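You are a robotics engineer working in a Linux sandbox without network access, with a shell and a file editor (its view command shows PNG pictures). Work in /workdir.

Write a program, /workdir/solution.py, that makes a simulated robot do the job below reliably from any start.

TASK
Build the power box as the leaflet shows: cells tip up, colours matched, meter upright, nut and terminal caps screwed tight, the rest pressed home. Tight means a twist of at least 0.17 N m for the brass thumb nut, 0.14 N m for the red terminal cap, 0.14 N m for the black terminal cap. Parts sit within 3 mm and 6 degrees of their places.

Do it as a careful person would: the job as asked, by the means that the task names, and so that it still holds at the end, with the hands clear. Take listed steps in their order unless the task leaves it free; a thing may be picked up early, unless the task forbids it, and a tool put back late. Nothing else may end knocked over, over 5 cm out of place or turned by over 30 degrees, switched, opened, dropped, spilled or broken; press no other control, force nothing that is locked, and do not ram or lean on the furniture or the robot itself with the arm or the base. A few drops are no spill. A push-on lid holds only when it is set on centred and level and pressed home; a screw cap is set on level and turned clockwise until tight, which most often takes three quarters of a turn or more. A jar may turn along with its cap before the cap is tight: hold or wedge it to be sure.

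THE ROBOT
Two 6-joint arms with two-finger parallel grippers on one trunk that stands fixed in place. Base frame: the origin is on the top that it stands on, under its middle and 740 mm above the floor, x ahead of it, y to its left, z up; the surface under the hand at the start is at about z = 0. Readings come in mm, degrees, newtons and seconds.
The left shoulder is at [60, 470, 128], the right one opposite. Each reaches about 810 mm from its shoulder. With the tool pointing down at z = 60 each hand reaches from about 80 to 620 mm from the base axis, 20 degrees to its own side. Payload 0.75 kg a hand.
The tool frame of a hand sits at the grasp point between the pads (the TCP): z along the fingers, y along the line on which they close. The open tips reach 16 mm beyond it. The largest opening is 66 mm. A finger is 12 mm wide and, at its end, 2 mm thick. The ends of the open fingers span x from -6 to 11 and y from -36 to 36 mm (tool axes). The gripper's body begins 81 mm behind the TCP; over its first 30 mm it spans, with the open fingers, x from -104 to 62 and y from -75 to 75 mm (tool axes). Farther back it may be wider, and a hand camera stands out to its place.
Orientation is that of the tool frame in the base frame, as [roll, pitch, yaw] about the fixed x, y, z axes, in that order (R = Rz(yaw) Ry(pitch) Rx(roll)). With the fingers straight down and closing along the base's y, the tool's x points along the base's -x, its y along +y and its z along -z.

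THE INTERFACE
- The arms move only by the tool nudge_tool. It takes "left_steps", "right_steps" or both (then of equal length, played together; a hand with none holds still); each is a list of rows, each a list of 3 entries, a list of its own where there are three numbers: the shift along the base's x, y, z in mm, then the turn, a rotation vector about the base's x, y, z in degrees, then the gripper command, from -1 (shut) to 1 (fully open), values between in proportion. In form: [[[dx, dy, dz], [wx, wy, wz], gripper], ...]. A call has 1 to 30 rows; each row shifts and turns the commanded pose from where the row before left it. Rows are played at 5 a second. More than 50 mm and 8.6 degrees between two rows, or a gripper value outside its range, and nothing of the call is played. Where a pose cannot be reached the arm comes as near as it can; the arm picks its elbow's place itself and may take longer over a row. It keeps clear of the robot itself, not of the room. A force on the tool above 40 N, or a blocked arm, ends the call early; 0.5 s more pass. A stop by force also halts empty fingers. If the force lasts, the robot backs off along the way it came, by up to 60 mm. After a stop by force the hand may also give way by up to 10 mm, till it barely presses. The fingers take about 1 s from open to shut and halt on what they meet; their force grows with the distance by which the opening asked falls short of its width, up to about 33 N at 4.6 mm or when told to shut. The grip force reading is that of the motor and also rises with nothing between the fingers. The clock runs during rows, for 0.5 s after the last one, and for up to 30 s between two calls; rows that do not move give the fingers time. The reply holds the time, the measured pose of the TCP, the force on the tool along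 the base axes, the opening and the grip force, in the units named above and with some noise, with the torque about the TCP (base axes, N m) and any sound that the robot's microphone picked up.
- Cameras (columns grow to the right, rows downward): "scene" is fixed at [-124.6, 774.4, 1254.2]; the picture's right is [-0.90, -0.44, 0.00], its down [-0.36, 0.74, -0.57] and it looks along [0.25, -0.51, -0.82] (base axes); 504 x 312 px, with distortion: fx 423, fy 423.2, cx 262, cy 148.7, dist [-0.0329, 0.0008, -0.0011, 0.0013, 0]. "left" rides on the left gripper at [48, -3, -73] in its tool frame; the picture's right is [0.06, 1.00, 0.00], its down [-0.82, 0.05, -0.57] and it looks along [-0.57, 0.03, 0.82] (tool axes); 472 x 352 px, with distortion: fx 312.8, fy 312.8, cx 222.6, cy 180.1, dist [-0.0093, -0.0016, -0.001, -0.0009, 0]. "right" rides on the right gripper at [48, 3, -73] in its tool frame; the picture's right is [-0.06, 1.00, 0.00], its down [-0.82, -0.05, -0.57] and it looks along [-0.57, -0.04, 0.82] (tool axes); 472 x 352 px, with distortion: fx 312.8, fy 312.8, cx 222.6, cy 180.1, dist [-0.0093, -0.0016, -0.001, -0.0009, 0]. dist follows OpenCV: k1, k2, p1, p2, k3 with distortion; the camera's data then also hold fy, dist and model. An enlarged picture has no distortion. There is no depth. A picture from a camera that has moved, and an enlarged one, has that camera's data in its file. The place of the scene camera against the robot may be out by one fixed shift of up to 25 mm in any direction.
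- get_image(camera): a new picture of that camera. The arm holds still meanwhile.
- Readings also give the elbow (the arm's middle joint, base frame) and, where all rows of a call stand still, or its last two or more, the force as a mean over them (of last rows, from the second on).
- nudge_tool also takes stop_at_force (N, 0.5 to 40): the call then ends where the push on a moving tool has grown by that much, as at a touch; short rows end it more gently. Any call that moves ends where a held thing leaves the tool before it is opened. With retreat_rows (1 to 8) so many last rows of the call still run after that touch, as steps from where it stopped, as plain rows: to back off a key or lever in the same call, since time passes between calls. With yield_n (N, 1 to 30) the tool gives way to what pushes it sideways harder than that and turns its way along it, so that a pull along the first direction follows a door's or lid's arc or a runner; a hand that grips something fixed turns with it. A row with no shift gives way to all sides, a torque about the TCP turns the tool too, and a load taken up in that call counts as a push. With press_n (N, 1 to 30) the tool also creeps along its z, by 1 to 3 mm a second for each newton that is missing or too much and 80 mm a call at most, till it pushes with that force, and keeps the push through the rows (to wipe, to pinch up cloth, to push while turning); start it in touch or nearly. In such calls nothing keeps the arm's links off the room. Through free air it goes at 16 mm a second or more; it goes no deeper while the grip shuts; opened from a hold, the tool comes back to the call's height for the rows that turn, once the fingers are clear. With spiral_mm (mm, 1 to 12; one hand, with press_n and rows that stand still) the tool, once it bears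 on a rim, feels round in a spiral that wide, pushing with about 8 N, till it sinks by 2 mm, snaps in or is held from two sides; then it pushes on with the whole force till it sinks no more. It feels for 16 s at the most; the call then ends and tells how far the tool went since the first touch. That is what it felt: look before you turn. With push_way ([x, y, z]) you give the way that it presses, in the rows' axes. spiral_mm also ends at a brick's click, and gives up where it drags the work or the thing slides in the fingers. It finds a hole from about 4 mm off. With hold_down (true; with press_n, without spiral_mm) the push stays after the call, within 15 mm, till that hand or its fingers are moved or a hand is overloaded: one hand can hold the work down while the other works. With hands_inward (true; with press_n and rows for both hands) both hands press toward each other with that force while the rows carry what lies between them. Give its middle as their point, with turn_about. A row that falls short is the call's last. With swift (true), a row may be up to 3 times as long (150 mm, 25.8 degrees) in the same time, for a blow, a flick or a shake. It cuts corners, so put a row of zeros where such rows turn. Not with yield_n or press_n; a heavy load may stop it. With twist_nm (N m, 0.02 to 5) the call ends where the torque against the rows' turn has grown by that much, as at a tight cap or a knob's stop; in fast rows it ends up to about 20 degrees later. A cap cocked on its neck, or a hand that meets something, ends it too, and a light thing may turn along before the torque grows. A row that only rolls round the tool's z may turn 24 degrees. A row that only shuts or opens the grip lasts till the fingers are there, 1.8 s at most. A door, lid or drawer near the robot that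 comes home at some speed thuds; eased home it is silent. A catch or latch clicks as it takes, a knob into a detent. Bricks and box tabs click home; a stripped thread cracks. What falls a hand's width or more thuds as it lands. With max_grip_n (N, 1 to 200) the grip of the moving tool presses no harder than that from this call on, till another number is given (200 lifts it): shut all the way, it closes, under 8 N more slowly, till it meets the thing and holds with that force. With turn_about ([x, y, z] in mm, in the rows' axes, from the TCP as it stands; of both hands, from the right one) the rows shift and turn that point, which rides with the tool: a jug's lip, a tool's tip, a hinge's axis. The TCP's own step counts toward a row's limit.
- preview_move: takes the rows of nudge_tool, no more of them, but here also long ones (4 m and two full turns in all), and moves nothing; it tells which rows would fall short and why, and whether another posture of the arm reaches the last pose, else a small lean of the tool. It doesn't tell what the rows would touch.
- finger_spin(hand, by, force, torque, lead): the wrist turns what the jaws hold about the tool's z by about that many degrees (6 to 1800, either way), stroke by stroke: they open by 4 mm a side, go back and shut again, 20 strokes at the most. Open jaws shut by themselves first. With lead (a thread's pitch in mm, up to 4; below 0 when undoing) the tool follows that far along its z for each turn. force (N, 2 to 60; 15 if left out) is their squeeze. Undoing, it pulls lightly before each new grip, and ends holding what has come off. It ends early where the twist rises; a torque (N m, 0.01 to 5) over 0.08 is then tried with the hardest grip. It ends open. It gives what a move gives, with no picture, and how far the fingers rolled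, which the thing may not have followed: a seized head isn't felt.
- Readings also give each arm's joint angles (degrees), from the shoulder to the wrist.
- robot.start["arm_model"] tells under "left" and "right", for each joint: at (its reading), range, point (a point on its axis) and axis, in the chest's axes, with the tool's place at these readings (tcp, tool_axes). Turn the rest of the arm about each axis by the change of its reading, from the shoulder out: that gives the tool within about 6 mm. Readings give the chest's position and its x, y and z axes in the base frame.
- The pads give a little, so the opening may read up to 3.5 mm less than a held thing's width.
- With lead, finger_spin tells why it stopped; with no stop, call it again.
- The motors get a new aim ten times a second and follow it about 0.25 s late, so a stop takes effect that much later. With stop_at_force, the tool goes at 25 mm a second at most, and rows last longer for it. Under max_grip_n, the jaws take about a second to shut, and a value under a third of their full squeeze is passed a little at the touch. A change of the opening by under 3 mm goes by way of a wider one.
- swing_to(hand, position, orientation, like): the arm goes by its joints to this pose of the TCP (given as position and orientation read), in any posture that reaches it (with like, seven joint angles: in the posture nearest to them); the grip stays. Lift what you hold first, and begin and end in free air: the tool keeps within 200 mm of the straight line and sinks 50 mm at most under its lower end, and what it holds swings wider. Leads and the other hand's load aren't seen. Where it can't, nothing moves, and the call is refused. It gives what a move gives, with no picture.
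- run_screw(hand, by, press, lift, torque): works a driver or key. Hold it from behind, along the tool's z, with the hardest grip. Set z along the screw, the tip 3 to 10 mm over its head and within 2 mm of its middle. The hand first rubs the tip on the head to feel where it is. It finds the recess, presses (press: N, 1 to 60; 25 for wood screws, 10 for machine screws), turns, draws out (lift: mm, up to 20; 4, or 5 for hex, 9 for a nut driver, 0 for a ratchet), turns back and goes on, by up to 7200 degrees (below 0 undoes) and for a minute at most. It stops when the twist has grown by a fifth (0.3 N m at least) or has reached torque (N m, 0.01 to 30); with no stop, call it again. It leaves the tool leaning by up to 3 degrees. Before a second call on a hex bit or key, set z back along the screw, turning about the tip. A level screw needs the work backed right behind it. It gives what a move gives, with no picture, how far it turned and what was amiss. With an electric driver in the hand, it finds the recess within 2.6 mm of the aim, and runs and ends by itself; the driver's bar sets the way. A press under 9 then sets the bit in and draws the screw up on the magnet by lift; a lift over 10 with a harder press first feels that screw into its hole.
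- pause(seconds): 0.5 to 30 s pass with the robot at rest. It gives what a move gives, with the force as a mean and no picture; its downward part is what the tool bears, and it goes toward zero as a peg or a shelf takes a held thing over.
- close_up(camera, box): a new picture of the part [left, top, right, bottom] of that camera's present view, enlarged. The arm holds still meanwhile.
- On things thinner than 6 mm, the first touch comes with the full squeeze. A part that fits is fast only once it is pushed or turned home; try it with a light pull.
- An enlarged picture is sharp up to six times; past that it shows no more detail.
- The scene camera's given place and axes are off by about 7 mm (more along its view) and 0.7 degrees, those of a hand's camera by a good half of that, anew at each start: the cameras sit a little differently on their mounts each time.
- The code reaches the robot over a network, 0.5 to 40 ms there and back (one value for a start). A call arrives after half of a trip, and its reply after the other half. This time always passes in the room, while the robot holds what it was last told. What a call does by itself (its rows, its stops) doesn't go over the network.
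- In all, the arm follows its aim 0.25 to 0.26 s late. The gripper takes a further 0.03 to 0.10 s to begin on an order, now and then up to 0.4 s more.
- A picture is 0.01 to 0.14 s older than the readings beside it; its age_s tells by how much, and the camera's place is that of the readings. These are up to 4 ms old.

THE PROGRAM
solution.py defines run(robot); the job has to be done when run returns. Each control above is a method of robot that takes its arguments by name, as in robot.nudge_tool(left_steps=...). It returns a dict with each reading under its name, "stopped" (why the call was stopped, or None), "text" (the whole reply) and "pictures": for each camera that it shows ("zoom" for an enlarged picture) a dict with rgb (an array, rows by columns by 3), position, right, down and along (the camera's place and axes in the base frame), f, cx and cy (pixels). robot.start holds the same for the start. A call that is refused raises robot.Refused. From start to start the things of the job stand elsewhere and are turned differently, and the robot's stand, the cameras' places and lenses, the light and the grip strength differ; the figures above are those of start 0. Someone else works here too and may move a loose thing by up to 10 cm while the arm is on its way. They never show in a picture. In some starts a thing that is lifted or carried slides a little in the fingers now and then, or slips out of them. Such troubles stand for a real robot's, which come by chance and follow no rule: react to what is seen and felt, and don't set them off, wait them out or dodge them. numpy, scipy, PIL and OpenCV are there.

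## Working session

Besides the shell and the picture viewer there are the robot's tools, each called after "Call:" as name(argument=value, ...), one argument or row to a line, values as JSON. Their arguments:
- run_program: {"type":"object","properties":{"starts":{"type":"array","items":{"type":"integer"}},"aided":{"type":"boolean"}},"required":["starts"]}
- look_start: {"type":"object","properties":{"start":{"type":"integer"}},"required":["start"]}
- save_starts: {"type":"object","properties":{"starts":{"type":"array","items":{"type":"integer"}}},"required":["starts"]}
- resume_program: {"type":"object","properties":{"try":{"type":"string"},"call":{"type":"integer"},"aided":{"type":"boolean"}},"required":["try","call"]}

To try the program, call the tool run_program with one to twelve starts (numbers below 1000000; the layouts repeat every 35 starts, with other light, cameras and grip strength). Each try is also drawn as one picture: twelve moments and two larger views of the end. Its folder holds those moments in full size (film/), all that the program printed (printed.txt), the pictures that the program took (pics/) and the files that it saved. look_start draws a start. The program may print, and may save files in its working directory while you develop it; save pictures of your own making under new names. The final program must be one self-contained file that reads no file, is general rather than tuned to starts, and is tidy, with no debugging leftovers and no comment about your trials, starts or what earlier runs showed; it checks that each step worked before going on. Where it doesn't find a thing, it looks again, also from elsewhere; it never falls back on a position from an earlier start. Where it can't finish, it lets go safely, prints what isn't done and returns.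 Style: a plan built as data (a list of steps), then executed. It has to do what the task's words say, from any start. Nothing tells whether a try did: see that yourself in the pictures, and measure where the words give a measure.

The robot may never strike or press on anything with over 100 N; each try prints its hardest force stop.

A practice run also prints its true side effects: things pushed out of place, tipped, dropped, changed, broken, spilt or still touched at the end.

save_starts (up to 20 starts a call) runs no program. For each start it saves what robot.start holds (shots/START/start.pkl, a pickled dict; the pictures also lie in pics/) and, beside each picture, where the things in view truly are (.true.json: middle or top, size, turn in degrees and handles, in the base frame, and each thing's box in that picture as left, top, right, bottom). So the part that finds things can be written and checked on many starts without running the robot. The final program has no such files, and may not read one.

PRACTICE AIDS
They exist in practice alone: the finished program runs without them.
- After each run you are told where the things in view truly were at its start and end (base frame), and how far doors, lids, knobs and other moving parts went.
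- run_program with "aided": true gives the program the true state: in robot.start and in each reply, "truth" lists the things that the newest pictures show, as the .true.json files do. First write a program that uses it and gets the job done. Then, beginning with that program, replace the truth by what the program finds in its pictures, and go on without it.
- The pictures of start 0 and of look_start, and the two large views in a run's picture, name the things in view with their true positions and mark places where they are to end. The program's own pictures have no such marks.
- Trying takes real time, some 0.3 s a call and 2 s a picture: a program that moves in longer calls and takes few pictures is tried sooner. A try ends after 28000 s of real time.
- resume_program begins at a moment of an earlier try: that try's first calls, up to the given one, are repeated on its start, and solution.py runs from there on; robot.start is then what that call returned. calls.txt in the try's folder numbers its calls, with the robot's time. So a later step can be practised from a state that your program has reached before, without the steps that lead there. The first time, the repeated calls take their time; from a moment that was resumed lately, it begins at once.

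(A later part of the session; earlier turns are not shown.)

```bash
cd /workdir && cat src/h_bench.py src/i_route.py
```

```text
# ---------------------------------------------------------------- what stands on the table, and moving among it

ROBOT_BODY = np.concatenate([
    Shape(disc(0, 0, 104, 0, 30), disc(0, 0, 80, 30, 70), disc(-10, 0, 60, 70, 250), disc(-40, 0, 70, 250, 500)).cloud[::3],
    *[Shape(disc(x, y, 200, 0, 20), disc(x, y, 130, 20, 150)).cloud[::2] for x, y, _ in SHOULDER.values()]])


class Bench:
    def __init__(self, arms):
        self.arms, self.things = arms, []
        self.clutter, self.doubtful = np.zeros((0, 3)), np.zeros((0, 3))
        self.low, self.high = np.array([-120.0, -570.0]), np.array([700.0, 700.0])

    def named(self, name):
        return [thing for thing in self.things if thing.kind.name == name]

    def standing(self, *without):
        held = [arm.held for arm in self.arms if arm.held]
        return [thing for thing in self.things if thing not in without and thing not in held and thing.carrier not in held]

    def bodies(self, *without):
        return [(thing.shape, thing.T) for thing in self.standing(*without)]

    def cloud(self, *without):
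        clouds = [apply(T, shape.cloud) for shape, T in self.bodies(*without)]
        return np.concatenate([ROBOT_BODY, self.clutter, *clouds]).astype(np.float32)

    def clear_around(self, thing, margin):
        """Forgets the unknown clutter next to a part, which is most likely the part itself."""
        level = self.clutter * [1, 1, 0] + thing.middle * EZ
        self.clutter = self.clutter[thing.shape.distance(apply(inv(thing.T), level)) > margin]

    def elbow_room(self, thing):
        return norm(self.cloud(thing) - thing.middle - 15 * EZ).min()

    def floors(self, view, pixel):
        """The heights at which a part that shows at a pixel may rest, the likeliest first."""
        eye, ray, place = view.camera[:3, 3], view.rays([pixel]), view.on_level(pixel, 20)
        large = [(shape, T) for shape, T in self.bodies() if shape.radius > 45 and shape is not TRAY]
        top = eye[2] + render(large, eye, ray)[0][0] * ray[0, 2]
        for tray in self.named("tray"):
            edge, holder = TRAY.distance(apply(inv(tray.T), [[*place[:2], tray.T[2, 3] + z] for z in (2.5, 16)]))
            if edge < 0:
                return [5] if holder > 4 else [5, 20]
        return [0] if top < 0 else [0, 20, 35] if top < 40 else [0, top]

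    def uneven(self, place):
        return any(shape.distance(apply(inv(T), [place]))[0] < 35 for shape, T in self.bodies() if shape in (TRAY, BASE))

    def indoors(self, points):
        """How far points keep from the walls."""
        return np.minimum(points[..., :2] - self.low, self.high - points[..., :2]).min(-1)

    def room(self, cloud, tool, opening, load=None):
        """The least distance, up to 30 mm, between the gripper with its load (shape, hold) and the cloud."""
        lowest = lowest_point(tool, load)
        near = cloud[(cloud[:, 2] > lowest - 30) & (np.abs(cloud[:, 0] - tool[0, 3]) < 240)
                     & (np.abs(cloud[:, 1] - tool[1, 3]) < 240)]
        local = apply(inv(tool), near)
        room = gripper_distance(local, opening).min(initial=30.0)
        if load:
            local = apply(inv(load[1]), local)
            room = load[0].distance(local[norm(local - load[0].middle) < load[0].radius + 30]).min(initial=room)
        return room

    def arm_room(self, cloud, arm, q):
        elbow, wrist, _ = links(arm.hand, q)
        tool, high = arm.tool_at(q), cloud[cloud[:, 2] > wrist[2] - 75]
        along = np.clip((high - wrist) @ unit(elbow - wrist), 0, FOREARM)
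        forearm = norm(high - wrist - np.outer(along, unit(elbow - wrist))).min(initial=99.0) - 45
        walls, floor = self.indoors(apply(tool, BODY_CORNERS)).min(), lowest_point(tool, arm.load) + 5
        return min(self.room(cloud, tool, max(arm.opening, arm.grip), arm.load), forearm, walls, floor, trunk_room(tool))

    def travel(self, arm, goal, rest=0, first=()):
        """Takes the arm to a joint position, over whatever stands in the way."""
        for other in self.arms:
            if other is not arm and not other.parked and goal is not arm.home:
                self.travel(other, other.home)
        if not arm.held and arm.grip < arm.opening - 5 and lowest_point(arm.tool) < 150:
            arm.open(arm.grip)
        cloud, start = self.cloud(), first[-1] if len(first) else arm.q
        ends = [(arm.tool_at(q), self.arm_room(cloud, arm, q)) for q in (arm.q, goal)]
        choices = []
        for swerve, level in itertools.product((0, 20, 40), (0, 70, 100, 130, 160, 190, 230, 290)):
            up, down = [start, *raised(arm, start, level)], [goal, *raised(arm, goal, level)]
            detour = [(up[-1] + down[-1]) / 2 + np.eye(6)[0] * swerve * arm.side] if swerve else []
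            stations = [*first, *up[1:], *detour, *down[::-1]]
            aims = np.vstack([arm.q, arm.timetable(stations), goal])
            slack = np.inf
            for q in np.vstack([(aims[:-2] + aims[1:-1] + aims[2:]) / 3, (aims[:-2] + aims[1:-1]) / 2]):
                tool = arm.tool_at(q)
                need = min(18, *(room - 4 + 0.3 * norm(tool[:2, 3] - T[:2, 3]) for T, room in ends))
                slack = min(slack, self.arm_room(cloud, arm, q) - need)
                if slack < -14:
                    break
            choices.append((slack - swerve / 10, stations))
            if slack >= 0:
                break
        slack, stations = max(choices, key=lambda choice: choice[0])
        LOG("  travel", arm.hand, goal, "level", level, swerve, "slack", slack)  #DBG
        if slack < -14:
            raise Failed(f"no free way for the {arm.hand} arm")
        arm.parked = False
        arm.follow(stations, 0.6 if arm.held else 1.0, rest)
        arm.parked = goal is arm.home

    def hover(self, arm, tool, least):
        """The nearest pose, at least so far from a tool pose, that is well clear of everything:
        over it with a load, and else behind it."""
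        cloud, way = self.cloud(), EZ if arm.held else -tool[:3, 2]
        poses = [shift(*(way * distance)) @ tool for distance in np.arange(least, least + 130, 10)]
        poses = poses[:1] + [T for T in poses[1:] if arm.leeway(arm.joints_for(T)) > -4]
        return max(poses, key=lambda T: min(self.room(cloud, T, max(arm.opening * bool(arm.held), arm.grip), arm.load), 10))


def lowest_point(tool, load=None):
    points = [TIP_CORNERS, BODY_CORNERS] + ([apply(load[1], load[0].corners)] if load else [])
    return (np.concatenate(points) @ tool[2, :3]).min() + tool[2, 3]


def raised(arm, q, level):
    """Joint positions that lift the tool from q till its lowest point is at a level, leaning it if need be."""
    tool, stations = arm.tool_at(q), []
    height = level - lowest_point(tool, arm.load)
    outward = arm.outward(tool[:3, 3])
    leans = np.array([about(rot(outward * lean), tool[:3, 3]) @ tool for lean in sorted(range(-30, 60, 3), key=abs)])
    for up in np.linspace(0, height, int(height / 45) + 2)[1:] if height > 3 else ():
        options = arm.joints_for(shift(z=up) @ leans)
        stations += list(options[(arm.leeway(options) > -4) & (np.abs(options - q).max(1) < 90)][:1])
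    return stations


# ---------------------------------------------------------------- choosing hands, grasps and places to change grip

Leg = namedtuple("Leg", "cost arm pick width target release last", defaults=[None] * 6)

LEG_COST = 25.0


class Stop:
    """A pose of a part, with the cost of each grasp of it for each arm. Care tells how much accuracy counts there."""

    def __init__(self, bench, thing, T, care, opening, toll=0.0):
        self.bench, self.thing, self.T, self.opening = bench, thing, T, opening
        self.grasps, self.checked = thing.kind.grasps, set()
        up = self.grasps.poses[..., :3, :].swapaxes(-1, -2) @ T[2, :3]
        height = up[..., 3] + T[2, 3] - min(apply(T, thing.shape.corners)[:, 2].min(), 0)
        tips, body = (height + (up[..., :3] @ corners.T).min(-1) for corners in (TIP_CORNERS, BODY_CORNERS))
        tips -= np.abs(up[..., 1]) * (self.grasps.widths[:, None] + opening) / 2
        some = (np.abs(up[..., 1]) < 0.55) & (up[..., 2] < -0.42) & (tips > 0.3) & (body > 8)
        tools = T @ self.grasps.poses[some]
        lean, slant = (np.degrees(np.arccos(np.clip(-tools[:, 2, :3] @ way, -1, 1))) for way in (EZ, SIGHT))
        walls = bench.indoors(tools[:, None, :3, 3] + BODY_CORNERS @ tools[:, :3, :3].swapaxes(1, 2)).min(1)
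        trunk = trunk_room(tools)
        toll = (toll + care * (lean ** 2 / 300 + np.maximum(slant - 50, 0) ** 2 / 150) + 30 * tools[:, 2, 1] ** 2
                + np.maximum(25 - trunk, 0) ** 2 / 15 + care * (thing.shape is CELL) * np.maximum(24 - slant, 0) / 4)
        self.costs = np.full((2, *some.shape), np.inf, np.float32)
        for costs, arm in zip(self.costs, bench.arms):
            q = arm.joints_for(tools)
            left = np.minimum(arm.leeway(q), arm.leeway(arm.joints_for(shift(z=45) @ tools)) + 2)
            stretch = 1 / np.sin(np.radians(np.clip(q[:, 2] - ELBOW_BEND, 1, 90))) - 1
            cost = (toll + 7 * care * stretch + np.maximum(10 - left, 0) ** 2 / 25 + np.maximum(35 - q[:, 4], 0) / 5
                    + np.abs(q[:, 5]) / 60)
            costs[some] = np.where((left > 0) & (walls > 10) & (trunk > -4), cost, np.inf)
        self.best = self.costs.min(-1)

    def check(self, family, cloud):
        """Adds the cost of tight room to a family of grasps; tells whether that was still to do."""
        if family in self.checked:
            return False
        self.checked.add(family)
        opening = min(self.grasps.widths[family] + self.opening, WIDEST)
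        for spin in np.flatnonzero(np.isfinite(self.costs[:, family]).any(0)):
            room = self.bench.room(cloud, self.T @ self.grasps.poses[family, spin], opening)
            self.costs[:, family, spin] += 30 / (1 + room) if room > 0 else 30 - 25 * room if room > -3 else np.inf
        self.best[:, family] = self.costs[:, family].min(-1)
        return True

    def grasp(self, hand, family):
        return self.grasps.poses[family, self.costs[hand, family].argmin()]


def free_places(bench, thing):
    """Some well spread places on the table with room around them."""
    grid = np.stack(np.meshgrid(np.arange(100, 480, 15.0), np.arange(-400, 401, 15.0)), -1).reshape(-1, 2)
    room = cKDTree(np.vstack([bench.cloud(thing), bench.doubtful])[:, :2]).query(grid)[0] - norm(thing.shape.high[:2])
    wishes = [thing.middle[:2], (190, 0), *[(x, y * side) for side in (1, -1)
                                            for x, y in ((150, 90), (300, 130), (170, 220), (360, 330))]]
    best = {np.argmax(np.minimum(room, 65) - norm(grid - wish) / 4 - 1000 * (room < 15)) for wish in wishes}
    return [(grid[i], room[i]) for i in best if room[i] >= 15]


def places_aside(bench, thing, crowded):
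    """A few poses to which a thing could be moved to make room around a crowded one, the best first."""
    block = Shape(box(0, 0, *2 * thing.shape.high[:2], 0, thing.shape.high[2]))

    def room(T, points):
        return block.distance(apply(inv(T), points * [1, 1, 0] + thing.middle * EZ))

    others = np.vstack([bench.cloud(thing), bench.doubtful[room(thing.T, bench.doubtful) > 35]])
    others, freed = others[room(thing.T, others) < 240], apply(crowded.T, crowded.shape.cloud)
    choices = []
    for way, turn in itertools.product(square(0, 8, 18).reshape(-1, 2), (0, -15, 15)):
        T = shift(*way) @ about(rz(turn), thing.middle) @ thing.T
        T[2, 3] -= apply(T, thing.shape.corners)[:, 2].min()
        free, gained = min(room(T, others).min(), 25), min(room(T, freed).min(), 70)
        if free > 8 and gained > room(thing.T, freed).min() + 12:
            choices.append((gained + free - norm(way) / 10 - abs(turn) / 10, T))
    return [T for _, T in sorted(choices, key=lambda choice: -choice[0])[:40:5]]


def next_leg(bench, thing, goal, shunned=(), without=()):
    """The first carry of the cheapest way to a goal pose. Shunned are the arms and tool poses of picks that failed."""
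    kind, cloud = thing.kind, bench.cloud(thing, *without)

    def search(stops, most):
        stops = [start, end, *stops]
        while True:
            table = np.array([stop.best for stop in stops]).reshape(len(stops), -1)
            carry = LEG_COST + np.tile(kind.grasps.costs, 2) + np.repeat([3.0 * arm.parked for arm in bench.arms],
                                                                        len(kind.grasps.costs))
            cost, routes = np.where(np.arange(len(stops)) == 0, 0.0, np.inf), [[] for _ in stops]
            for _ in range(most):
                lifted = cost[:, None] + table
                laid = lifted.min(0) + carry + table
                sources, ways = lifted.argmin(0), laid.argmin(1)
                routes = [routes[sources[way]] + [(sources[way], way, to)] if laid[to, way] < cost[to] else routes[to]
                          for to, way in enumerate(ways)]
                cost = np.minimum(cost, laid.min(1))
            route = [(stops[a], *divmod(way, len(kind.grasps.costs)), stops[b]) for a, way, b in routes[1]]
            if not any([stop.check(family, cloud) for a, _, family, b in route for stop in (a, b)]):
                return cost[1], route

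    start, end = Stop(bench, thing, thing.T, 1, 10), Stop(bench, thing, goal, 3, 3)
    for arm, tool in shunned:
        alike = np.einsum("...ij,ij", (thing.T @ kind.grasps.poses)[..., :3, :3], tool[:3, :3]) > 2.8
        start.costs[bench.arms.index(arm)] += 12 * alike
        start.best = start.costs.min(-1)
    cost, route = search([], 1)
    if cost > 2 * LEG_COST + 25:
        stops = []
        for (place, room), R in itertools.product(free_places(bench, thing), kind.stands):
            toll = 60 / room + kind.shaky(R) * (20 if kind.round else 70)
            for yaw in range(0, kind.period if R is UPRIGHT else 360, 30):
                stops.append(Stop(bench, thing, kind.resting(rz(yaw) @ R, *place), 1, 12, toll))
        cost, route = search(stops, 4)
    LOG("route", kind.name, "%.0f" % cost, [(HANDS[h], PS(a.T @ a.grasp(h, f)), PS(b.T @ b.grasp(h, f))) for a, h, f, b in route])  #DBG
    DBG["route"] = cost, route  #DBG
    if not route:
        return Leg(np.inf)
    _, hand, family, target = route[0]
    return Leg(cost, bench.arms[hand], start.grasp(hand, family), kind.grasps.widths[family], target.T,
               target.grasp(hand, family), target is end)
```

```bash
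cd /workdir && sed -n 1,420p src/l_skills.py
```

```text
# ---------------------------------------------------------------- taking, carrying and laying down

class Handler:
    def __init__(self, bench, scout):
        self.bench, self.scout, self.shunned, self.latest, self.portraits = bench, scout, [], None, []

    def locate(self, arm, thing):
        """Checks a loose part from close by; tells whether it lies about as was thought."""
        others, before = self.bench.bodies(thing), thing.T
        self.scout.confirm(thing, [Chart(arm.look(thing.middle, 2 * thing.shape.radius + 40), others)], [], others, 12)
        change = change_between(before, thing.T, thing.shape.middle)
        return norm(change[:3]) < 12 and norm(change[3:]) < 12

    def pick(self, thing, leg):
        """Grips a part; tells False if it lies otherwise than the leg was planned for."""
        arm, bench = leg.arm, self.bench
        arm.grip = min(leg.width + 12, WIDEST)
        self.shunned.append((arm, thing.T @ leg.pick))
        bench.travel(arm, arm.joints_for(bench.hover(arm, thing.T @ leg.pick, 40)), rest=1)
        if not self.locate(arm, thing):
            self.shunned.pop()
            return False
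        goal = thing.T @ leg.pick
        goal = shift(z=max(0.0, -lowest_point(goal))) @ goal
        arm.follow(arm.line(bench.hover(arm, goal, 30)))
        arm.follow(arm.line(goal @ shift(z=-1)), pace=0.3)
        arm.settle(goal, 0.9, 1.5, 1.2, PAD)
        others = bench.bodies(thing)
        chart = Chart(arm.look(thing.middle, 2 * thing.shape.radius + 6), others)
        found = max((examine([chart], thing.kind, shift(*arm.tool[:3, :3] @ SIGHT * farther) @ thing.T, others, 2)
                     for farther in (0, -2, 2)), key=lambda match: match.score)
        LOG("  between view", chart.view.number, found.score, found.share, change_between(thing.T, found.T, thing.shape.middle))  #DBG
        FIT(chart.view, thing.kind, found.T)  #DBG
        if found.score < 0.25:
            raise Failed(f"the {thing.kind.name} is not between the fingers")
        thing.T = found.T @ leg.pick @ inv(leg.release)
        arm.open(0)
        LOG("  gripped", arm.opening, "of", leg.width)  #DBG
        if not -4.5 < arm.opening - leg.width < 2:
            arm.open(min(leg.width + 12, WIDEST))
            raise Failed(f"the fingers missed the {thing.kind.name}")
        self.shunned.pop()
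        slip = change_between(np.eye(4), inv(thing.T @ leg.release) @ arm.tool_at(chart.view.q), PAD)
        arm.held, arm.hold, arm.bite = thing, inv(leg.release @ moved(np.eye(4), PAD, slip * [1, 0, 1, 0, 1, 0])), arm.opening
        self.portraits = [Portrait(chart.view, thing.shape, thing.T, others)]
        return True

    def gauge(self, arm):
        """Measures how the part sits in the fingers, in which it may have slid or swivelled; tells whether that worked."""
        thing, shape, others = arm.held, arm.held.shape, self.bench.bodies()
        view = arm.look(apply(arm.tool @ arm.hold, shape.middle), 2 * shape.radius + 14)
        guess, grip = arm.tool @ arm.hold, arm.tool @ pose(swing(EZ, SIGHT), PAD)
        T, likeness = trace(self.portraits, view, guess, grip, others)
        LOG("  gauge view", view.number, likeness, change_between(inv(grip) @ guess, inv(grip) @ T, apply(inv(arm.hold), PAD)))  #DBG
        if shape.radius > 45:
            found = fit([view], shape, T, spread(1, 0.7), others, reaches=(10, 6, 3))
            T, likeness = found.T, max(likeness, found.score)
        if thing.kind.dial:
            T = fit([view], shape, dialled(view, thing.kind, T), spread(0.1, (0.1, 0.1, 3), T), others, reaches=(6, 3)).T
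        FIT(view, thing.kind, T)  #DBG
        if likeness < 0.24:
            return False
        arm.hold, self.portraits[1:] = inv(arm.tool) @ T, [Portrait(view, shape, T, others)]
        return True

    def withdraw(self, arm, distance):
        """Lifts a hand that has a load, and draws an empty one back."""
        way = EZ if arm.held else -arm.tool[:3, 2]
        stations = arm.line(shift(*(way * distance)) @ arm.tool)
        arm.follow(stations[:1] + [q for q in stations[1:] if arm.leeway(q) > -6], 0.3)

    def put(self, arm, target):
        """Lays the held part down on the table; by feel, if it is not held as the target needs it."""
        thing, bench = arm.held, self.bench
        bench.travel(arm, arm.joints_for(bench.hover(arm, target @ inv(arm.hold), 25)), 1, arm.line(shift(z=25) @ arm.tool))
        if self.gauge(arm) and norm(gap(arm.tool @ arm.hold, target)[1]) < 15:
            goal = target @ inv(arm.hold)
            arm.follow(arm.line(shift(z=7) @ goal), pace=0.3)
            arm.settle(goal, 5, 2, 0.6, apply(arm.hold, thing.shape.middle), sinking=True)
            arm.sink(arm.tool[2, 3] - goal[2, 3] + 3)
        else:
            thing.plain = False
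            while lowest_point(arm.tool) > 6 and arm.sink(6):
                pass
        thing.T = pose(target[:3, :3], [*(arm.tool @ arm.hold)[:2, 3], target[2, 3]])
        LOG("  put", PS(arm.tool @ arm.hold), PS(target))  #DBG
        arm.send([arm.q])
        arm.release(12)
        self.withdraw(arm, 40)

    def lay_aside(self, arm):
        """Lays the held part down where its present hold allows it: flat if that can be done."""
        thing, choices, cloud = arm.held, [], self.bench.cloud()
        spins = [pose(rz(spin)) for spin in range(0, 360, 30 if thing.kind.round else thing.kind.period)]
        for (place, room), yaw in itertools.product(free_places(self.bench, thing), range(0, 360, 30)):
            down = pose(rz(yaw) @ DOWN, [*place, 0])
            targets = [(200, shift(z=-lowest_point(down, arm.load)) @ down @ arm.hold)]
            targets += [(40 * (R is not UPRIGHT), thing.kind.resting(rz(yaw) @ R, *place) @ spin) for R in thing.kind.stands for spin in spins]
            for toll, target in targets:
                tool = target @ inv(arm.hold)
                q = arm.joints_for(tool)
                if arm.leeway(q) > 5 and lowest_point(tool) > -1 and abs(tool[2, 1]) < 0.3 and tool[2, 2] < -0.4 and trunk_room(tool) > 20:
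                    choices.append((toll + angle(tool[:3, 2], -EZ) + 900 / room + np.abs(q - arm.q).max() / 10, target))
        for _, target in sorted(choices, key=lambda choice: choice[0]):
            if self.bench.room(cloud, target @ inv(arm.hold), arm.opening + 12) > 5:
                return self.put(arm, target)
        raise Failed(f"there is no place to lay the {thing.kind.name} down")

    def move(self, thing, places):
        """Sets out to carry a part to the first of some poses that one hold can reach; tells whether there was one."""
        for place in places:
            leg = next_leg(self.bench, thing, place, self.shunned)
            if leg.last:
                if self.pick(thing, leg):
                    self.put(leg.arm, place)
                return True
        return False

    def make_room(self, thing, goal, cost):
        """Moves a neighbour aside that hinders the taking of a part; tells whether it did."""
        bench = self.bench
        near = {other: other.shape.distance(apply(inv(other.T), [thing.middle]))[0] for other in bench.standing(thing)
                if other.kind.grips and not other.carrier}
        for other in sorted((other for other in near if near[other] < 130), key=near.get)[:3]:
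            if next_leg(bench, thing, goal, self.shunned, [other]).cost + 2 * LEG_COST < cost:
                if self.move(other, places_aside(bench, other, thing)):
                    return True
        return False

    def clear_site(self, site):
        """Moves a loose part away that would be hard to take once its carrier is in place; tells whether it did."""
        bench, later, carrier = self.bench, copy.copy(self.bench), Thing(site.kind, site.frame)
        later.things = [thing for thing in bench.things if thing.kind is not site.kind] + [carrier]
        for step in (step for step in PLAN if step.onto == site.step.part):
            for thing in (thing for thing in self.scout.ranked(step.part) if thing.carrier is None):
                goal = site.frame @ shift(*step.place)
                later.clear_around(thing, 12)
                if next_leg(later, thing, goal, (), [carrier]).cost + LEG_COST < next_leg(later, thing, goal).cost:
                    bench.clear_around(thing, 12)
                    places = sorted(free_places(bench, thing), key=lambda entry: -entry[1])
                    if self.move(thing, [thing.kind.resting(thing.T[:3, :3], *place) for place, _ in places]):
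                        return True
        return False

    def fetch(self, site):
        """Gets a part into a hand that can bring it to its place, changing the grip on the table if need be."""
        name = site.step.part
        for _ in range(9):
            if self.clear_site(site):
                continue
            loose = [thing for thing in self.scout.ranked(name) if thing.carrier is None]
            if not loose:
                self.scout.search(name)
                continue
            thing = min(loose, key=lambda thing: (thing is not self.latest, thing.T[2, 2] < 0.9, -self.bench.elbow_room(thing)))
            self.latest = thing
            if not thing.plain and thing.kind in SMALL:
                self.scout.study(thing)
            self.bench.clear_around(thing, 12)
            leg = next_leg(self.bench, thing, site.frame, self.shunned)
            if leg.cost > 3.5 * LEG_COST and self.make_room(thing, site.frame, leg.cost):
                continue
            if leg.arm is None:
                self.bench.clear_around(thing, 35)
                raise Failed(f"no hand can take the {name} to its place")
            if thing.shape is HOOD and leg.last:
                site.come_over(leg.arm, shift(z=25) @ site.frame @ leg.release)
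            if self.pick(thing, leg):
                if leg.last:
                    return leg.arm
                self.put(leg.arm, leg.target)
        raise Failed(f"no good hold of the {name} was got")


# ---------------------------------------------------------------- fitting a part into its place

Tap = namedtuple("Tap", "place height pushed drift")


class Site:
    """The place of one part in the box. Heights count from where the part is home."""

    def __init__(self, handler, step):
        self.handler, self.bench, self.step = handler, handler.bench, step
        self.carrier, self.kind = self.bench.named(step.onto)[0], KINDS[step.part]
        self.thing, self.arm, self.fitter, self.grasp = None, None, None, None
        self.sounds_before, self.turned, self.sure = 0, 0.0, False

    @property
    def frame(self):
        return self.carrier.T @ shift(*self.step.place)

    def offset(self):
        return inv(self.frame) @ self.arm.tool @ self.arm.hold

    def height(self):
        return self.offset()[2, 3]

    def tool(self, height, aside=(0, 0)):
        return self.frame @ shift(*aside, height) @ inv(self.arm.hold)

    def latched(self):
        return self.step.snaps and "snap" in self.arm.heard[self.sounds_before:]

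    def sight(self, strict=False, height=None):
        """Measures where the base or the hood is, as this hand's camera has it. What is already on the hood helps,
        and so does the part itself if its height is given."""
        arm, carrier = self.arm, self.carrier
        view, (shape, floor) = arm.look(), (LID, 12) if carrier.shape is HOOD else (BASE, 0)
        level = rz(heading(carrier.T[:, 0]))
        guess = pose(level, [*(self.frame[:3, 3] - level @ self.step.place)[:2], floor])
        marks = {thing: thing.own[:3, 3] for thing in self.bench.standing(self.thing) if thing.carrier is carrier and shape is LID}
        if height is not None:
            marks[self.thing] = self.step.place + height * EZ
        if marks:
            shape = Shape(*shape.prisms, *[prism for thing, place in marks.items() for prism in thing.shape.placed(*place)[:2]])
        others = self.bench.bodies(carrier, *marks) + ([(arm.held.shape, arm.tool @ arm.hold)] if arm.held else [])
        found = fit([view], shape, guess, spread((3, 3, 1), (0.3, 0.3, 1.5)), others)
        if found.score < 0.45:
            start = max((slid(view, shape, guess @ pose(rz(turn)), 12, others) for turn in (-4, -2, 0, 2, 4)),
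                        key=lambda start: start[1])[0]
            again = fit([view], shape, guess, spread((10, 10, 1), (0.3, 0.3, 4)), others, start=start)
            found = max(found, again, key=lambda found: found.score)
        LOG("  sight view", view.number, found.score, found.count, change_between(carrier.T, found.T, self.step.place), PS(found.T))  #DBG
        FIT(view, carrier.kind, found.T)  #DBG
        if found.count > 40 and found.score > 0.3:
            carrier.T = found.T
        elif found.count > 40 and strict:
            raise Lost(carrier, "has been moved")

    def come_over(self, arm, tool, first=()):
        """Goes to a tool pose over the box, making sure from a safe height that the box is still there."""
        self.arm, q = arm, arm.joints_for(tool)
        for high in raised(arm, q, apply(self.carrier.T, self.carrier.shape.high)[2] + 12)[-1:]:
            self.bench.travel(arm, high, 1, first)
            before, first = self.carrier.T, ()
            self.sight(strict=True)
            q = arm.joints_for(self.carrier.T @ inv(before) @ tool)
        self.bench.travel(arm, q, 1, first)
        self.sight(strict=True)

    def insert(self, arm):
        """Taps the held part down where its hole most likely is, till it goes in and home or sticks fast."""
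        self.arm, step, scale, taps = arm, self.step, max(1.0, self.kind.shape.radius / 55), []
        if norm(self.offset()[:3, 3]) > 6 or not self.aligned(self.offset()):
            self.approach()
        hold = arm.hold
        for _ in range(10):
            self.sounds_before = len(arm.heard)
            self.measure()
            if taps and norm(gap(hold, arm.hold)[1]) > 8:
                raise Failed(f"the {step.part} has turned in the fingers")
            if norm(rotvec(self.offset())) > 9 or norm(self.offset()[:2, 3]) > 12:
                self.approach()
                self.measure()
            point, (aside, rim) = arm.hold[:3, 3], self.next_tap(taps, scale)
            level = min(self.height(), step.depth)
            arm.settle(self.tool(level, aside), 0.55 * scale, 1, 1.2 / scale, point, sinking=True)
            LOG("  over", PS(self.offset()), aside, rim)  #DBG
            WITNESS(self, arm, "over")  #DBG
            arm.sink(self.height() - level + 5)
            drift = self.offset()[:2, 3] - aside
            if self.height() > level - 3.5:
                arm.push(4, point)
            LOG("  SUNK", step.part, len(taps), step.depth - self.height(), PS(self.offset()), "drift", drift)  #DBG
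            taps.append(Tap(self.offset()[:2, 3], self.height(), self.height() < rim, drift))
            if self.height() < rim and self.seat(point, rim):
                break
            arm.sink(min(self.height() - step.depth - 5, -5))
            if self.height() < min(rim, 6):
                LOG("  STUCK")  #DBG
                arm.send([arm.q])
                break
        else:
            raise Failed(f"the {step.part} did not go in")
        self.turned, self.sure = 0.0, (self.latched() or step.twist > 0) and self.aligned(self.offset())
        self.thing, self.fitter, self.grasp = arm.held, arm, inv(arm.hold)
        self.thing.own, self.thing.carrier, self.thing.score = shift(*step.place), self.carrier, 1.0
        arm.release(4)
        self.handler.withdraw(arm, 45)

    def approach(self):
        arm, depth = self.arm, self.step.depth
        self.check_hold()
        self.come_over(arm, self.bench.hover(arm, self.tool(depth), 25), arm.line(shift(z=25) @ arm.tool))
        self.handler.gauge(arm)
        self.check_hold()
        arm.follow(arm.line(self.tool(max(self.height() - 4, depth + 15))))
        arm.follow(arm.line(self.tool(depth + 7)), pace=0.3)

    def measure(self):
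        if not (self.handler.gauge(self.arm) or self.latched()):
            raise Failed(f"the {self.step.part} has turned in the fingers")
        self.sight()

    def check_hold(self):
        room = self.bench.room(self.bench.cloud(), self.tool(max(0, self.step.depth - 6)), self.arm.opening)
        if room < -4 or self.arm.leeway(self.arm.joints_for(self.tool(0))) < -6 or self.tool(0)[2, 2] > -0.3:
            raise Failed(f"the {self.step.part} cannot be brought to its place as it is held")

    def next_tap(self, taps, scale):
        """From the taps so far: where to aim so as to end at the likeliest place of the hole, and the height under which
        the part is in it. Its distance from the camera is known least well: one that lands too high is farther off."""
        ray = (inv(self.frame) @ self.arm.tool)[:3, :3] @ SIGHT
        excess = np.clip(max([tap.height for tap in taps], default=0) - self.step.depth - 0.5, 0, 3.5)
        rim = self.step.depth + 0.7 * excess - (1.2 if self.step.snaps else 3)
        places = square(0, 18, 0.25).reshape(-1, 2)
        odds = (1 + (norm(places) ** 2 - (0.75 if self.kind.round else 0.4) * (places @ unit(ray[:2])) ** 2) / 2.5) ** -2.5
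        places = places * scale - 0.7 * excess * ray[:2]
        for tap in taps:
            odds *= 1 - (0.5 if tap.pushed else 0.88 * (tap.height > rim)) * np.exp(-(norm(places - tap.place) / (1.05 * scale)) ** 4)
        return places[odds.argmax()] - sum(np.clip(tap.drift, -2, 2) for tap in taps) / (len(taps) + 2), rim

    def seat(self, point, rim):
        """Pushes the part on, harder where it halts too early unless an off-centre hold would wedge it.
        Tells whether it got as far as it should."""
        arm, step, force, entry = self.arm, self.step, 4.0, self.offset()[:2, 3]
        firm = step.snaps and norm(apply(inv(arm.hold), PAD)[:2]) < 8
        while force < (16 if firm and self.height() < rim - 3 else 8) and not (self.latched() and self.height() < 4):
            before, aside = self.height(), np.clip(self.offset()[:2, 3], entry - 1, entry + 1)
            arm.push(force, point, self.tool(max(0, before - 5), aside) if before > 3 and not step.twist else None)
            LOG("  pushed", force, PS(self.offset()), arm.bearing())  #DBG
            if arm.stopped or self.height() < -4:
                break
            if self.height() > before - 1:
                force += 3.5 if step.snaps or (self.height() > 6 and not step.twist) else np.inf
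        arm.send([arm.q])
        self.measure()
        LOG("  entered", PS(self.offset()), arm.heard[self.sounds_before:])  #DBG
        WITNESS(self, arm, "in")  #DBG
        if self.latched():
            return self.height() < step.depth - 3
        lean, aside = (4.5, 3) if step.snaps else (15, 8)
        return angle(self.offset()[:3, 2], EZ) < lean and norm(self.offset()[:2, 3]) < aside and self.height() < (rim - 1.5 if step.twist else 5)

    def inspect(self):
        """The pose of the fitted part, counted from home; None if it does not show there."""
        self.sight()
        shape, others = self.kind.shape, self.bench.bodies(self.thing)
        view = self.arm.look(self.thing.middle, 2 * shape.radius + 25)
        found = max((fit([view], shape, self.frame @ shift(z=height), spread((0.2, 0.2, 3), 4), others, reaches=(12, 7, 4), ground=None)
                     for height in np.arange(0, self.step.depth + 1, 3)), key=lambda found: found.score)
        T = found.T
        if self.kind.dial:
            T = fit([view], shape, dialled(view, self.kind, T), spread(0.3, (0.3, 0.3, 3), T), others, reaches=(6, 3)).T
        LOG("  INSPECT", self.step.part, "view", view.number, found.score, found.count, PS(inv(self.frame) @ T))  #DBG
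        FIT(view, self.kind, T)  #DBG
        WITNESS(self, self.arm, "after")  #DBG
        return inv(self.frame) @ T if found.score > (0.27 if shape is CELL else 0.35) else None

    def press(self, offset=pose()):
        """Presses on the part's top with the shut fingers, at its high side if it leans."""
        arm, high = self.arm, self.kind.shape.high
        top = apply(self.frame, [*np.clip(-30 * offset[:2, 2], -0.8, 0.8) * np.maximum(high[:2] - 8, 0), high[2]])
        tip = TIP_CORNERS.mean(0) - 4 * EX * np.clip(5 * arm.tool[2, 0], -1, 1)
        tool = pose(arm.tool[:3, :3], top - arm.tool[:3, :3] @ tip)
        arm.follow(arm.line(shift(z=20) @ tool), pace=0.5)
        arm.open(0)
        arm.follow(arm.line(shift(z=10) @ tool), pace=0.4)
        arm.settle(tool, 1.2, 2, 3, tip, sinking=True)
        self.sounds_before = len(arm.heard)
        arm.sink(arm.tool[2, 3] - tool[2, 3] + 2)
        for force in (6, 11, 15):
            if not self.latched():
                arm.push(force, tip)
        LOG("  PRESSED", self.step.part, apply(arm.tool, tip) - top, arm.heard[self.sounds_before:])  #DBG
        arm.send([arm.q])
        self.handler.withdraw(arm, 35)

    def upright(self, arm, height, roll):
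        """Joint positions with the fingers around the part's rim, as straight down as the arm's reach allows."""
        point = apply(self.frame, self.kind.grips[0].point + EZ * height)
        tools = [pose(rot(arm.outward(point) * lean) @ DOWN, point) @ shift(z=5.5 - TIP) for lean in np.arange(0, 12, 0.25)]
        q = arm.joints_for(np.array(tools))
        return np.append(q[np.argmax(np.minimum(q[:, 2], JOINT_LOW[2])), :5], roll)

    def screw(self):
        """Turns a nut or cap down its thread, stroke by stroke, till it is tight. One that binds early is backed off."""
        arm = max(self.bench.arms, key=lambda arm: 10 * (arm is self.arm) - max(norm(self.frame[:3, 3] - SHOULDER[arm.hand]), 480))
        arm.grip = width = self.kind.grips[0].width + 8
        height = max(0.0, self.step.turns - self.turned) * THREAD_PITCH
        self.come_over(arm, arm.tool_at(self.upright(arm, height + 25, -160)))
        arm.follow([self.upright(arm, height + 20, -160)])
        arm.follow([self.upright(arm, height + 1, -160)], pace=0.3)
        for stroke in range(16):
            self.sight(height=height)
            arm.settle(arm.tool_at(self.upright(arm, height, arm.q[5])), 0.9, 1.2, 0.9, 10 * EZ, tries=5)
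            arm.open(0)
            if abs(arm.opening - width + 9) > 3.5:
                arm.open(width)
                raise Failed(f"the fingers missed the {self.step.part}")
            arm.push(1.5, 10 * EZ, rows=1)
            start, tight = arm.q[5], self.wind()
            if tight and stroke < 6 and self.turned + (arm.q[5] - start) / 360 < self.step.turns - 1.2:
                LOG("  BINDS", self.turned, arm.q[5] - start)  #DBG
                tight = not arm.roll(start - 5 - arm.aim[5])
            self.turned += (arm.q[5] - start) / 360
            height = max(0.0, self.step.turns - self.turned) * THREAD_PITCH
            LOG("  stroke", stroke, arm.q[5] - start, "w", arm.opening, "Mz", arm.torque[2], "turned", self.turned, apply(inv(self.frame), arm.tool[:3, 3]))  #DBG
            if arm.torque[2] > 0.1:
                arm.send([arm.q])
            arm.open(width)
            WITNESS(self, arm, "stroke")  #DBG
            if tight:
                return self.handler.withdraw(arm, 40)
            arm.roll(-163 - arm.q[5])
        raise Failed(f"the {self.step.part} did not get tight")

    def wind(self):
        """One stroke: fast while the thread runs free, and by small steps once it grips. Tells whether it is tight."""
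        arm, twists, need = self.arm, [], self.step.twist
        while arm.aim[5] < 158 and arm.opening > self.kind.grips[0].width - 8:
            if not twists or (len(twists) > 3 and max(twists[-3:]) < 0.1):
                twists = [0.0]
                arm.roll(163 - arm.aim[5], twist_nm=0.06)
                continue
            arm.roll(8)
            twists.append((arm.torque[2] + np.radians(arm.aim[5] - arm.q[5]) * STIFFNESS[5]) / 2)
            LOG("   twist", arm.q[5], arm.torque[2], np.radians(arm.aim[5] - arm.q[5]) * STIFFNESS[5])  #DBG
            if np.mean(twists[-2:]) > 1.6 * need + 0.06 or (len(twists) > 8 and min(twists[-8:]) > need + 0.06):
```

```bash
cd /workdir && sed -n 420,610p src/l_skills.py; cat src/m_plan.py src/g_kinds.py
```

```text
            if np.mean(twists[-2:]) > 1.6 * need + 0.06 or (len(twists) > 8 and min(twists[-8:]) > need + 0.06):
                return True
        return False

    def drag(self, way):
        """Grips the empty socket at this place and slides the base along by it."""
        bench, cloud = self.bench, self.bench.cloud()
        grasps = [pose(rz(turn) @ ry(lean) @ DOWN, 7 * EZ) @ shift(*-PAD) for turn in (0, 180) for lean in range(-24, 25, 8)]

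        def merit(arm, tool):
            leeway = arm.leeway(arm.joints_for(np.array([shift(z=25), shift(*way)]) @ tool)).min()
            return min(leeway, bench.room(cloud[cloud[:, 2] > 40], tool, 38), 10) - 20 * tool[2, 2]

        arm, grasp = max(itertools.product(bench.arms, grasps), key=lambda choice: merit(choice[0], self.frame @ choice[1]))
        LOG("DRAG", way, arm.hand, PS(self.frame @ grasp), merit(arm, self.frame @ grasp))  #DBG
        arm.grip = 38
        self.come_over(arm, shift(z=25) @ self.frame @ grasp)
        arm.follow(arm.line(shift(z=2) @ self.frame @ grasp), pace=0.3)
        arm.settle(self.frame @ grasp, 1.2, 1.2, 1.5, PAD)
        arm.open(0)
        start, goal = arm.tool, shift(*way) @ arm.tool
        for _ in range(3):
            if norm(gap(arm.tool, goal)[0]) > 5 and arm.opening > 21 and not arm.stopped:
                arm.send(np.linspace(arm.aim, arm.aim + arm.joints_for(goal) - arm.q, 9)[1:])
        arm.send([arm.q])
        self.carrier.T = shift(*gap(start, arm.tool)[0][:2]) @ self.carrier.T
        LOG("  dragged", arm.opening, gap(start, arm.tool))  #DBG
        arm.open(38)
        self.handler.withdraw(arm, 60)
        self.sight(strict=True)

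    def build(self):
        """Fits the part unless it is in already, screws or presses it home as need be, and makes sure that it is."""
        step = self.step
        if self.thing is None:
            self.insert(next((arm for arm in self.bench.arms if arm.held), None) or self.handler.fetch(self))
        else:
            self.sure = False
            self.go_back()
        if self.kind.shape is HOOD:
            return self.press()
        offset = pose() if self.sure else self.check(step.depth)
        if step.twist:
            self.screw()
            if self.turned < step.turns - 1.2:
                self.check(3)
        elif not self.latched() and (step.snaps or offset[2, 3] > 3):
            self.press(offset)
            if step.snaps and not self.latched():
                self.press(self.check(step.depth))
            self.check(step.depth if self.latched() else -np.inf if step.snaps else 3)

    def check(self, most):
        """The pose of the part from home. Where a glance does not show it in its place, at most so high, it is studied.
        One that is amiss counts as loose again."""
        thing, offset = self.thing, self.inspect()
        if offset is None or offset[2, 3] > most or not self.aligned(offset):
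            self.loosen()
            self.handler.scout.study(thing, self.carrier)
            offset = inv(self.frame) @ thing.T
            LOG("  CHECKED", PS(offset))  #DBG
            flush = offset[2, 3] + angle(offset[:3, 2], EZ) / 2 < 1
            if not (flush or offset[2, 3] < most) or norm(offset[:2, 3]) > 3.5 or not self.aligned(offset):
                raise Amiss(f"the {self.step.part} does not sit in its place")
            self.thing, thing.own, thing.carrier = thing, shift(*self.step.place), self.carrier
            self.go_back()
        return offset

    def loosen(self):
        self.thing.own, self.thing.carrier, self.thing.plain = self.thing.T, None, True
        self.handler.latest, self.thing = self.thing, None

    def aligned(self, offset):
        return angle(offset[:3, 2], EZ) < 14 and (self.kind.shape is not METER or abs(heading(offset[:, 0])) < 5)

    def go_back(self):
        self.fitter.grip = 40
        self.come_over(self.fitter, self.bench.hover(self.fitter, self.frame @ self.grasp, 45))


class Builder:
    def __init__(self, robot):
        self.heard, self.sites, self.unheard = [], [], 0
        self.arms = [Arm(robot, hand, self.heard) for hand in HANDS]
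        self.bench = Bench(self.arms)
        self.scout = Scout(self.bench, Counter([step.part for step in PLAN] + ["base", "tray"]))
        self.handler = Handler(self.bench, self.scout)

    def prepare(self):
        for arm in self.arms:
            arm.follow([arm.home])
            arm.parked = True
        self.scout.take_stock()
        try:
            self.draw_near()
        except Failed as trouble:
            LOG("TROUBLE", trouble)  #DBG
            self.recover(trouble)

    def draw_near(self):
        """Slides the empty base a little nearer if one of its screws lies at the very end of the arms' reach."""
        site = Site(self.handler, next(step for step in PLAN if step.part == "relay"))
        base, others = site.carrier.T, self.bench.cloud(site.carrier) * [1, 1, 0]

        def stretch(way):
            screws = apply(shift(*way) @ base, [step.place for step in PLAN if step.twist])
            return np.min([norm((screws - shoulder)[:, :2]) for shoulder in SHOULDER.values()], 0).max()

        def cost(way):
            room = BASE.distance(apply(inv(shift(*way) @ base), others)).min()
            return max(stretch(way), 535) + norm(way) / 10 - min(room, 40) / 2 - 10 * min(room, 12)

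        if stretch((0, 0)) > 555:
            way = min((way for way in square(0, 7, 5).reshape(-1, 2) if norm(way) < 36), key=cost)
            LOG("NEAR", way, stretch((0, 0)), stretch(way), cost(np.zeros(2)), cost(way))  #DBG
            if stretch(way) < stretch((0, 0)) - 8:
                site.drag(way)

    def persist(self, action):
        """Does something, and tries again after putting right what went wrong."""
        trouble = None
        for _ in range(9):
            try:
                if trouble:
                    self.recover(trouble)
                return action()
            except TROUBLES as error:
                trouble = error
                LOG("TROUBLE", error, "" if isinstance(error, Failed) else "CRASH " + __import__("traceback").format_exc())  #DBG
        raise trouble

    def recover(self, trouble):
        for arm in self.arms:
            if not arm.parked and lowest_point(arm.tool, arm.load) < 150:
                if not arm.held and arm.grip < arm.opening - 3:
                    arm.release(8)
                self.handler.withdraw(arm, 35)
        if self.handler.latest and not isinstance(trouble, Amiss):
            self.handler.latest.plain = False
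        if isinstance(trouble, Lost):
            self.scout.recover(trouble.thing)
        else:
            for arm in self.arms:
                if arm.held:
                    self.handler.lay_aside(arm)

    def carry_out(self, step):
        """Builds a part in and fastens what came loose by it. A hood that will not catch again is lifted and set on anew."""
        site = Site(self.handler, step)
        self.handler.shunned.clear()
        self.persist(site.build)
        self.sites.append(site)
        self.persist(self.refasten)
        if self.hood and self.open_catches() > 0:
            LOG("RESEAT")  #DBG
            self.hood.loosen()
            self.persist(self.hood.build)
        self.unheard += self.open_catches()

    @property
    def hood(self):
        return next((site for site in self.sites if site.kind.shape is HOOD), None)

    def open_catches(self):
        """How many of the parts that snap home have newly come loose, to judge by the sounds."""
        return sum(site.step.snaps for site in self.sites) - self.heard.count("snap") + self.heard.count("pop") - self.unheard

    def refasten(self):
        """Presses fitted parts home again till each catch that let go has been heard to take."""
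        sites = [site for site in self.sites[::-1] if site.step.snaps]
        if self.hood:
            sites = [self.hood, *sites[:sites.index(self.hood) + 1]]
        for site in sites:
            if self.open_catches() > 0:
                site.go_back()
                site.press()

    def finish(self):
        """Presses the hood once more, since the work on top of it can loosen it."""
        self.hood.go_back()
        self.hood.press()

    def stand_back(self):
        """Lays down what the hands still hold, and takes them clear of the work."""
        self.recover(None)
        for arm in self.arms:
            if not arm.parked:
                self.bench.travel(arm, arm.home)


# ---------------------------------------------------------------- the plan

# Each part goes onto the base or the hood, at a place in that one's frame, by a guided way of some depth.
# It snaps home, or is screwed on by about so many turns up to a twist in N m, or just sits there.
Step = namedtuple("Step", "part onto place depth snaps turns twist", defaults=(False, 0, 0.0))

PLAN = [
    *[Step("cell", "base", (x, y, 20), 17.5) for x, y in CELL_PLACES],
    Step("plate", "base", (-51, 0, 85), 21),
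    Step("nut", "base", (-51, 0, 93), 13, turns=6, twist=0.17),
    *[Step(f"{name} fuse", "base", (x, -27, 21), 11, snaps=True) for name, (x, _) in FUSE_PLACES.items()],
    *[Step("relay", "base", (x, 26, 22), 10, snaps=True) for x in (11, 44)],
    Step("charger", "base", (80, 0, 20), 12, snaps=True),
    Step("hood", "base", (0, 0, 12), 8, snaps=True),
    Step("knob", "hood", (36, 0, 104), 12, snaps=True),
    Step("outlet", "hood", (74, -28, 90), 14, snaps=True),
    Step("meter", "hood", (74, 28, 90), 14, snaps=True),
    Step("red cap", "hood", (-70, -30, 107), 12, turns=4, twist=0.14),
    Step("black cap", "hood", (-70, 30, 107), 12, turns=4, twist=0.14),
]


def run(robot):
    builder, done = Builder(robot), 0
    try:
        builder.persist(builder.prepare)
        for step in PLAN:
            builder.carry_out(step)
            done += 1
        builder.persist(builder.finish)
        unheard = builder.unheard + builder.open_catches()
        print("The power box is built" + (f", but {unheard} of its catches were not heard to take." if unheard > 0 else "."))
    except TROUBLES as trouble:
        print(f"Stopped: {trouble}. Not done: " + ", ".join([step.part for step in PLAN[done:]] + ["the last press on the hood"]))
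    try:
        builder.persist(builder.stand_back)
    except TROUBLES as trouble:
        print(f"The hands could not be taken back: {trouble}.")
# ---------------------------------------------------------------- how the parts can be held and laid down

Grip = namedtuple("Grip", "axis width point cost")
Grasps = namedtuple("Grasps", "poses widths costs")

ROUND = 15
UPRIGHT, OVERTURNED, ON_FACE, ON_SIDE = np.eye(3), ry(180), ry(90), rx(90)


class Kind:
    """A sort of part. Patches of the colours in marks give it away, and it looks the same after a turn by period.
    It may be found upright or as in falls, also raised to its perches. A dial is its shape with the marks on its face."""

    def __init__(self, name, shape, marks, period=360, grips=(), falls=(), perches=(), dial=None):
        self.name, self.shape, self.marks, self.period, self.grips = name, shape, marks, period, grips
        self.rests, self.perches = [UPRIGHT, *falls], perches
        self.stands = [R for R in self.rests if R is not OVERTURNED and not (R is UPRIGHT and shape is CHARGER)]
        self.round, self.dial = shape.prisms[0].round, dial

    def shaky(self, R):
        """Tells whether the part may tip from its blade, or roll off, when it is laid down so."""
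        return self.shape.prisms[1].a < 2 if R is UPRIGHT else self.round

    def resting(self, R, x, y, floor=0.0):
        """The pose with the part's middle over a place and its lowest point on the floor."""
        middle = R @ self.shape.middle
        return pose(R, (x - middle[0], y - middle[1], floor - (self.shape.corners @ R[2]).min()))

    def grasps(self):
        """Tool poses in the part's frame, in families whose members differ by the part's symmetry."""
        poses, widths, costs = [], [], []
        for grip in self.grips:
            first = -EZ if abs(grip.axis[2]) < 0.5 else EX
            turns = range(0, self.period, 15) if self.round else (0,)
            sides = (1,) if self.round or (self.period < 360 and abs(grip.axis[2]) < 0.5) else (1, -1)
            for turn, side, lean, (bite, extra) in itertools.product(turns, sides, (-4, 4, *range(0, 360, 9)),
                                                                     ((5, 0), (2, 3), (-0.5, 7))):
                y, z = grip.axis * side, rot(grip.axis * lean) @ first
                poses.append(pose(rz(turn)) @ pose(np.column_stack([np.cross(y, z), y, z]), grip.point) @ shift(-PAD[0], 0, bite - TIP))
                widths.append(grip.width)
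                costs.append(grip.cost + extra)
        spins = np.array([pose(rz(a)) for a in range(0, 360, self.period)])
        return Grasps(spins @ np.array(poses)[:, None], np.array(widths), np.array(costs))


def across(axis, width, *heights, cost=0.0):
    """Grips on the part's axis at some heights, the best first."""
    return [Grip(axis, width, EZ * z, cost + rank) for rank, z in enumerate(heights)]


NEUTRAL = (BLACK, WHITE)
KINDS = {kind.name: kind for kind in (
    Kind("base", BASE, []),
    Kind("tray", TRAY, [(CARD,)]),
    Kind("hood", HOOD, [(OLIVE,)], 360, across(EX, 12, 127)),
    Kind("cell", CELL, [(GREEN, OLIVE)], ROUND, across(EY, 18, 51, 56, 60), falls=[ON_FACE]),
    Kind("plate", PLATE, [(ORANGE,)], 180, across(EY, 60, 6.5), perches=[10]),
    Kind("nut", NUT, [(YELLOW,)], ROUND, across(EY, 25, 10.5), falls=[ON_FACE, OVERTURNED]),
    Kind("wider nut", WIDER_NUT, [(YELLOW,)], ROUND),
    *[Kind(f"{name} fuse", fuse_shape(colour), [(colour,)], 180,
           across(EX, 9, 23, 27) + across(EY, 29, 23, 27, cost=1) + across(EZ, 33, 16.5, cost=5),
           falls=[ON_FACE, ON_SIDE, OVERTURNED]) for name, (_, colour) in FUSE_PLACES.items()],
    Kind("relay", RELAY, [NEUTRAL, (BLACK,)], 90, across(EY, 25, 24, 29), falls=[ON_FACE, OVERTURNED]),
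    Kind("charger", CHARGER, [(GREEN, OLIVE), NEUTRAL], 180,
         [Grip(EX, 16, np.array([0, y, 42]), abs(y) / 10) for y in (0, -14, 14)]
         + [Grip(EZ, 55, np.array([0, y, 27.5]), abs(y) / 10) for y in (0, -14, 14)],
         falls=[ON_FACE, ON_SIDE, OVERTURNED]),
    Kind("knob", KNOB, [(ORANGE,)], ROUND, across(EY, 22, 10.5), falls=[ON_FACE]),
    Kind("outlet", OUTLET, [(BLUE,)], 180, across(EY, 36, 21), falls=[ON_FACE, OVERTURNED], dial=OUTLET),
    Kind("meter", METER, [NEUTRAL], 360, across(EY, 36, 21), falls=[ON_FACE, OVERTURNED], dial=DIAL),
    Kind("red cap", cap_shape(RED), [(RED,)], ROUND, across(EY, 24, 10), falls=[ON_FACE]),
    Kind("black cap", cap_shape(BLACK), [NEUTRAL, (BLACK,)], ROUND, across(EY, 24, 10), falls=[ON_FACE]))}


class Thing:
    """One part. Once it is built in, its pose is relative to what carries it. Plain means that its pose is beyond doubt."""

    def __init__(self, kind, T, score=1.0):
        self.kind, self.shape, self.own, self.carrier, self.score, self.plain = kind, kind.shape, T, None, score, False

    @property
    def T(self):
        return self.own if self.carrier is None else self.carrier.T @ self.own

    @T.setter
    def T(self, T):
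        if self.carrier is None:
            self.own = T
        else:
            self.carrier.T = T @ inv(self.own)

    @property
    def middle(self):
        return apply(self.T, self.shape.middle)
```

```bash
cd /workdir && ./st 039_start269 2>&1 | tail -40; cat st rng
```

```text
039_start269: ?| cel@162 t| cel@193 t| cel@221 t| cel@252 t| cel@288 t| cel@327 t| pla@368 t| nut@396 twwwwwww| redf@485 t| bluf@519 t| yelf@551 t| rel@583 t| rel@612 t| cha@643 PttppC[761:charger does not sit in it]tppC[821:charger does not sit in it]tp| hoo@863 tp| kno@906 tt[948:knob has turned in the fin]Pt(pop)p| out@1013 tp| met@1049 t| redc@1073 t(pop)wwwwwp| blac@1156 tt(pop)wwwwwpppppRESEATtpp end@1370
#!/bin/bash
# st RUNPREFIX : one line a step: taps, troubles
for d in runs/$1*; do echo -n "${d#runs/}: "; awk '/=====/{printf "| %s%s@%s ",substr($5,1,3),substr($6,1,1),$1} /SUNK/{printf "t"} /spiralled/{printf "S"} / put /{printf "P"} /PRESSED/{printf "p"} / stroke [0-9]+ /{printf "w"} / survey /{printf "?"} /heard: pop/{printf "(pop)"} /heard: thud/{printf "(thud)"} /crack/{printf "(CRACK)"} /passed its limit/&&!/TROUBLE|GAVE/{printf "(F)"} /TROUBLE/{s=$0;sub(/.*TROUBLE (the )?/,"",s);printf "[%s:%s]",$1,substr(s,1,ENVIRON["W"]?ENVIRON["W"]:26)} /GAVE UP/{printf "GAVEUP"} /CAPPED/{printf "CAPPED"} /CRASH/{printf "CRASH"} /RESEAT/{printf "RESEAT"} /BINDS/{printf "BINDS"} /CHECKED/{printf "C"} END{print " end@"$1}' $d/log.txt; done
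#!/bin/bash
# rng RUN_START from to : log by call numbers; Q=1 drops calls
f=/workdir/runs/${1/_/_start}/log.txt
awk -v a=$2 -v b=$3 '$1>=a&&$1<=b' $f | sed -E 's/ +(left|right) joints allow[^]]*\]//g; s/> nudge_ \{.(l|r)(eft|ight)_steps.: /> \1{/; s/ \/? ?stops so far.*//; s/ +/ /g; s/^ ?([0-9]+) [0-9.]+ /\1 /' | awk '/ settle /{s=1;next} s&&/ > /&&!/STOP|heard/{s=0;next} {s=0;print}' | grep -v -E "${X:-witness}" | awk -v q=${Q:-0} '!(q&&/ > /&&!/STOP|heard/)' | cut -c1-${W:-170}
```

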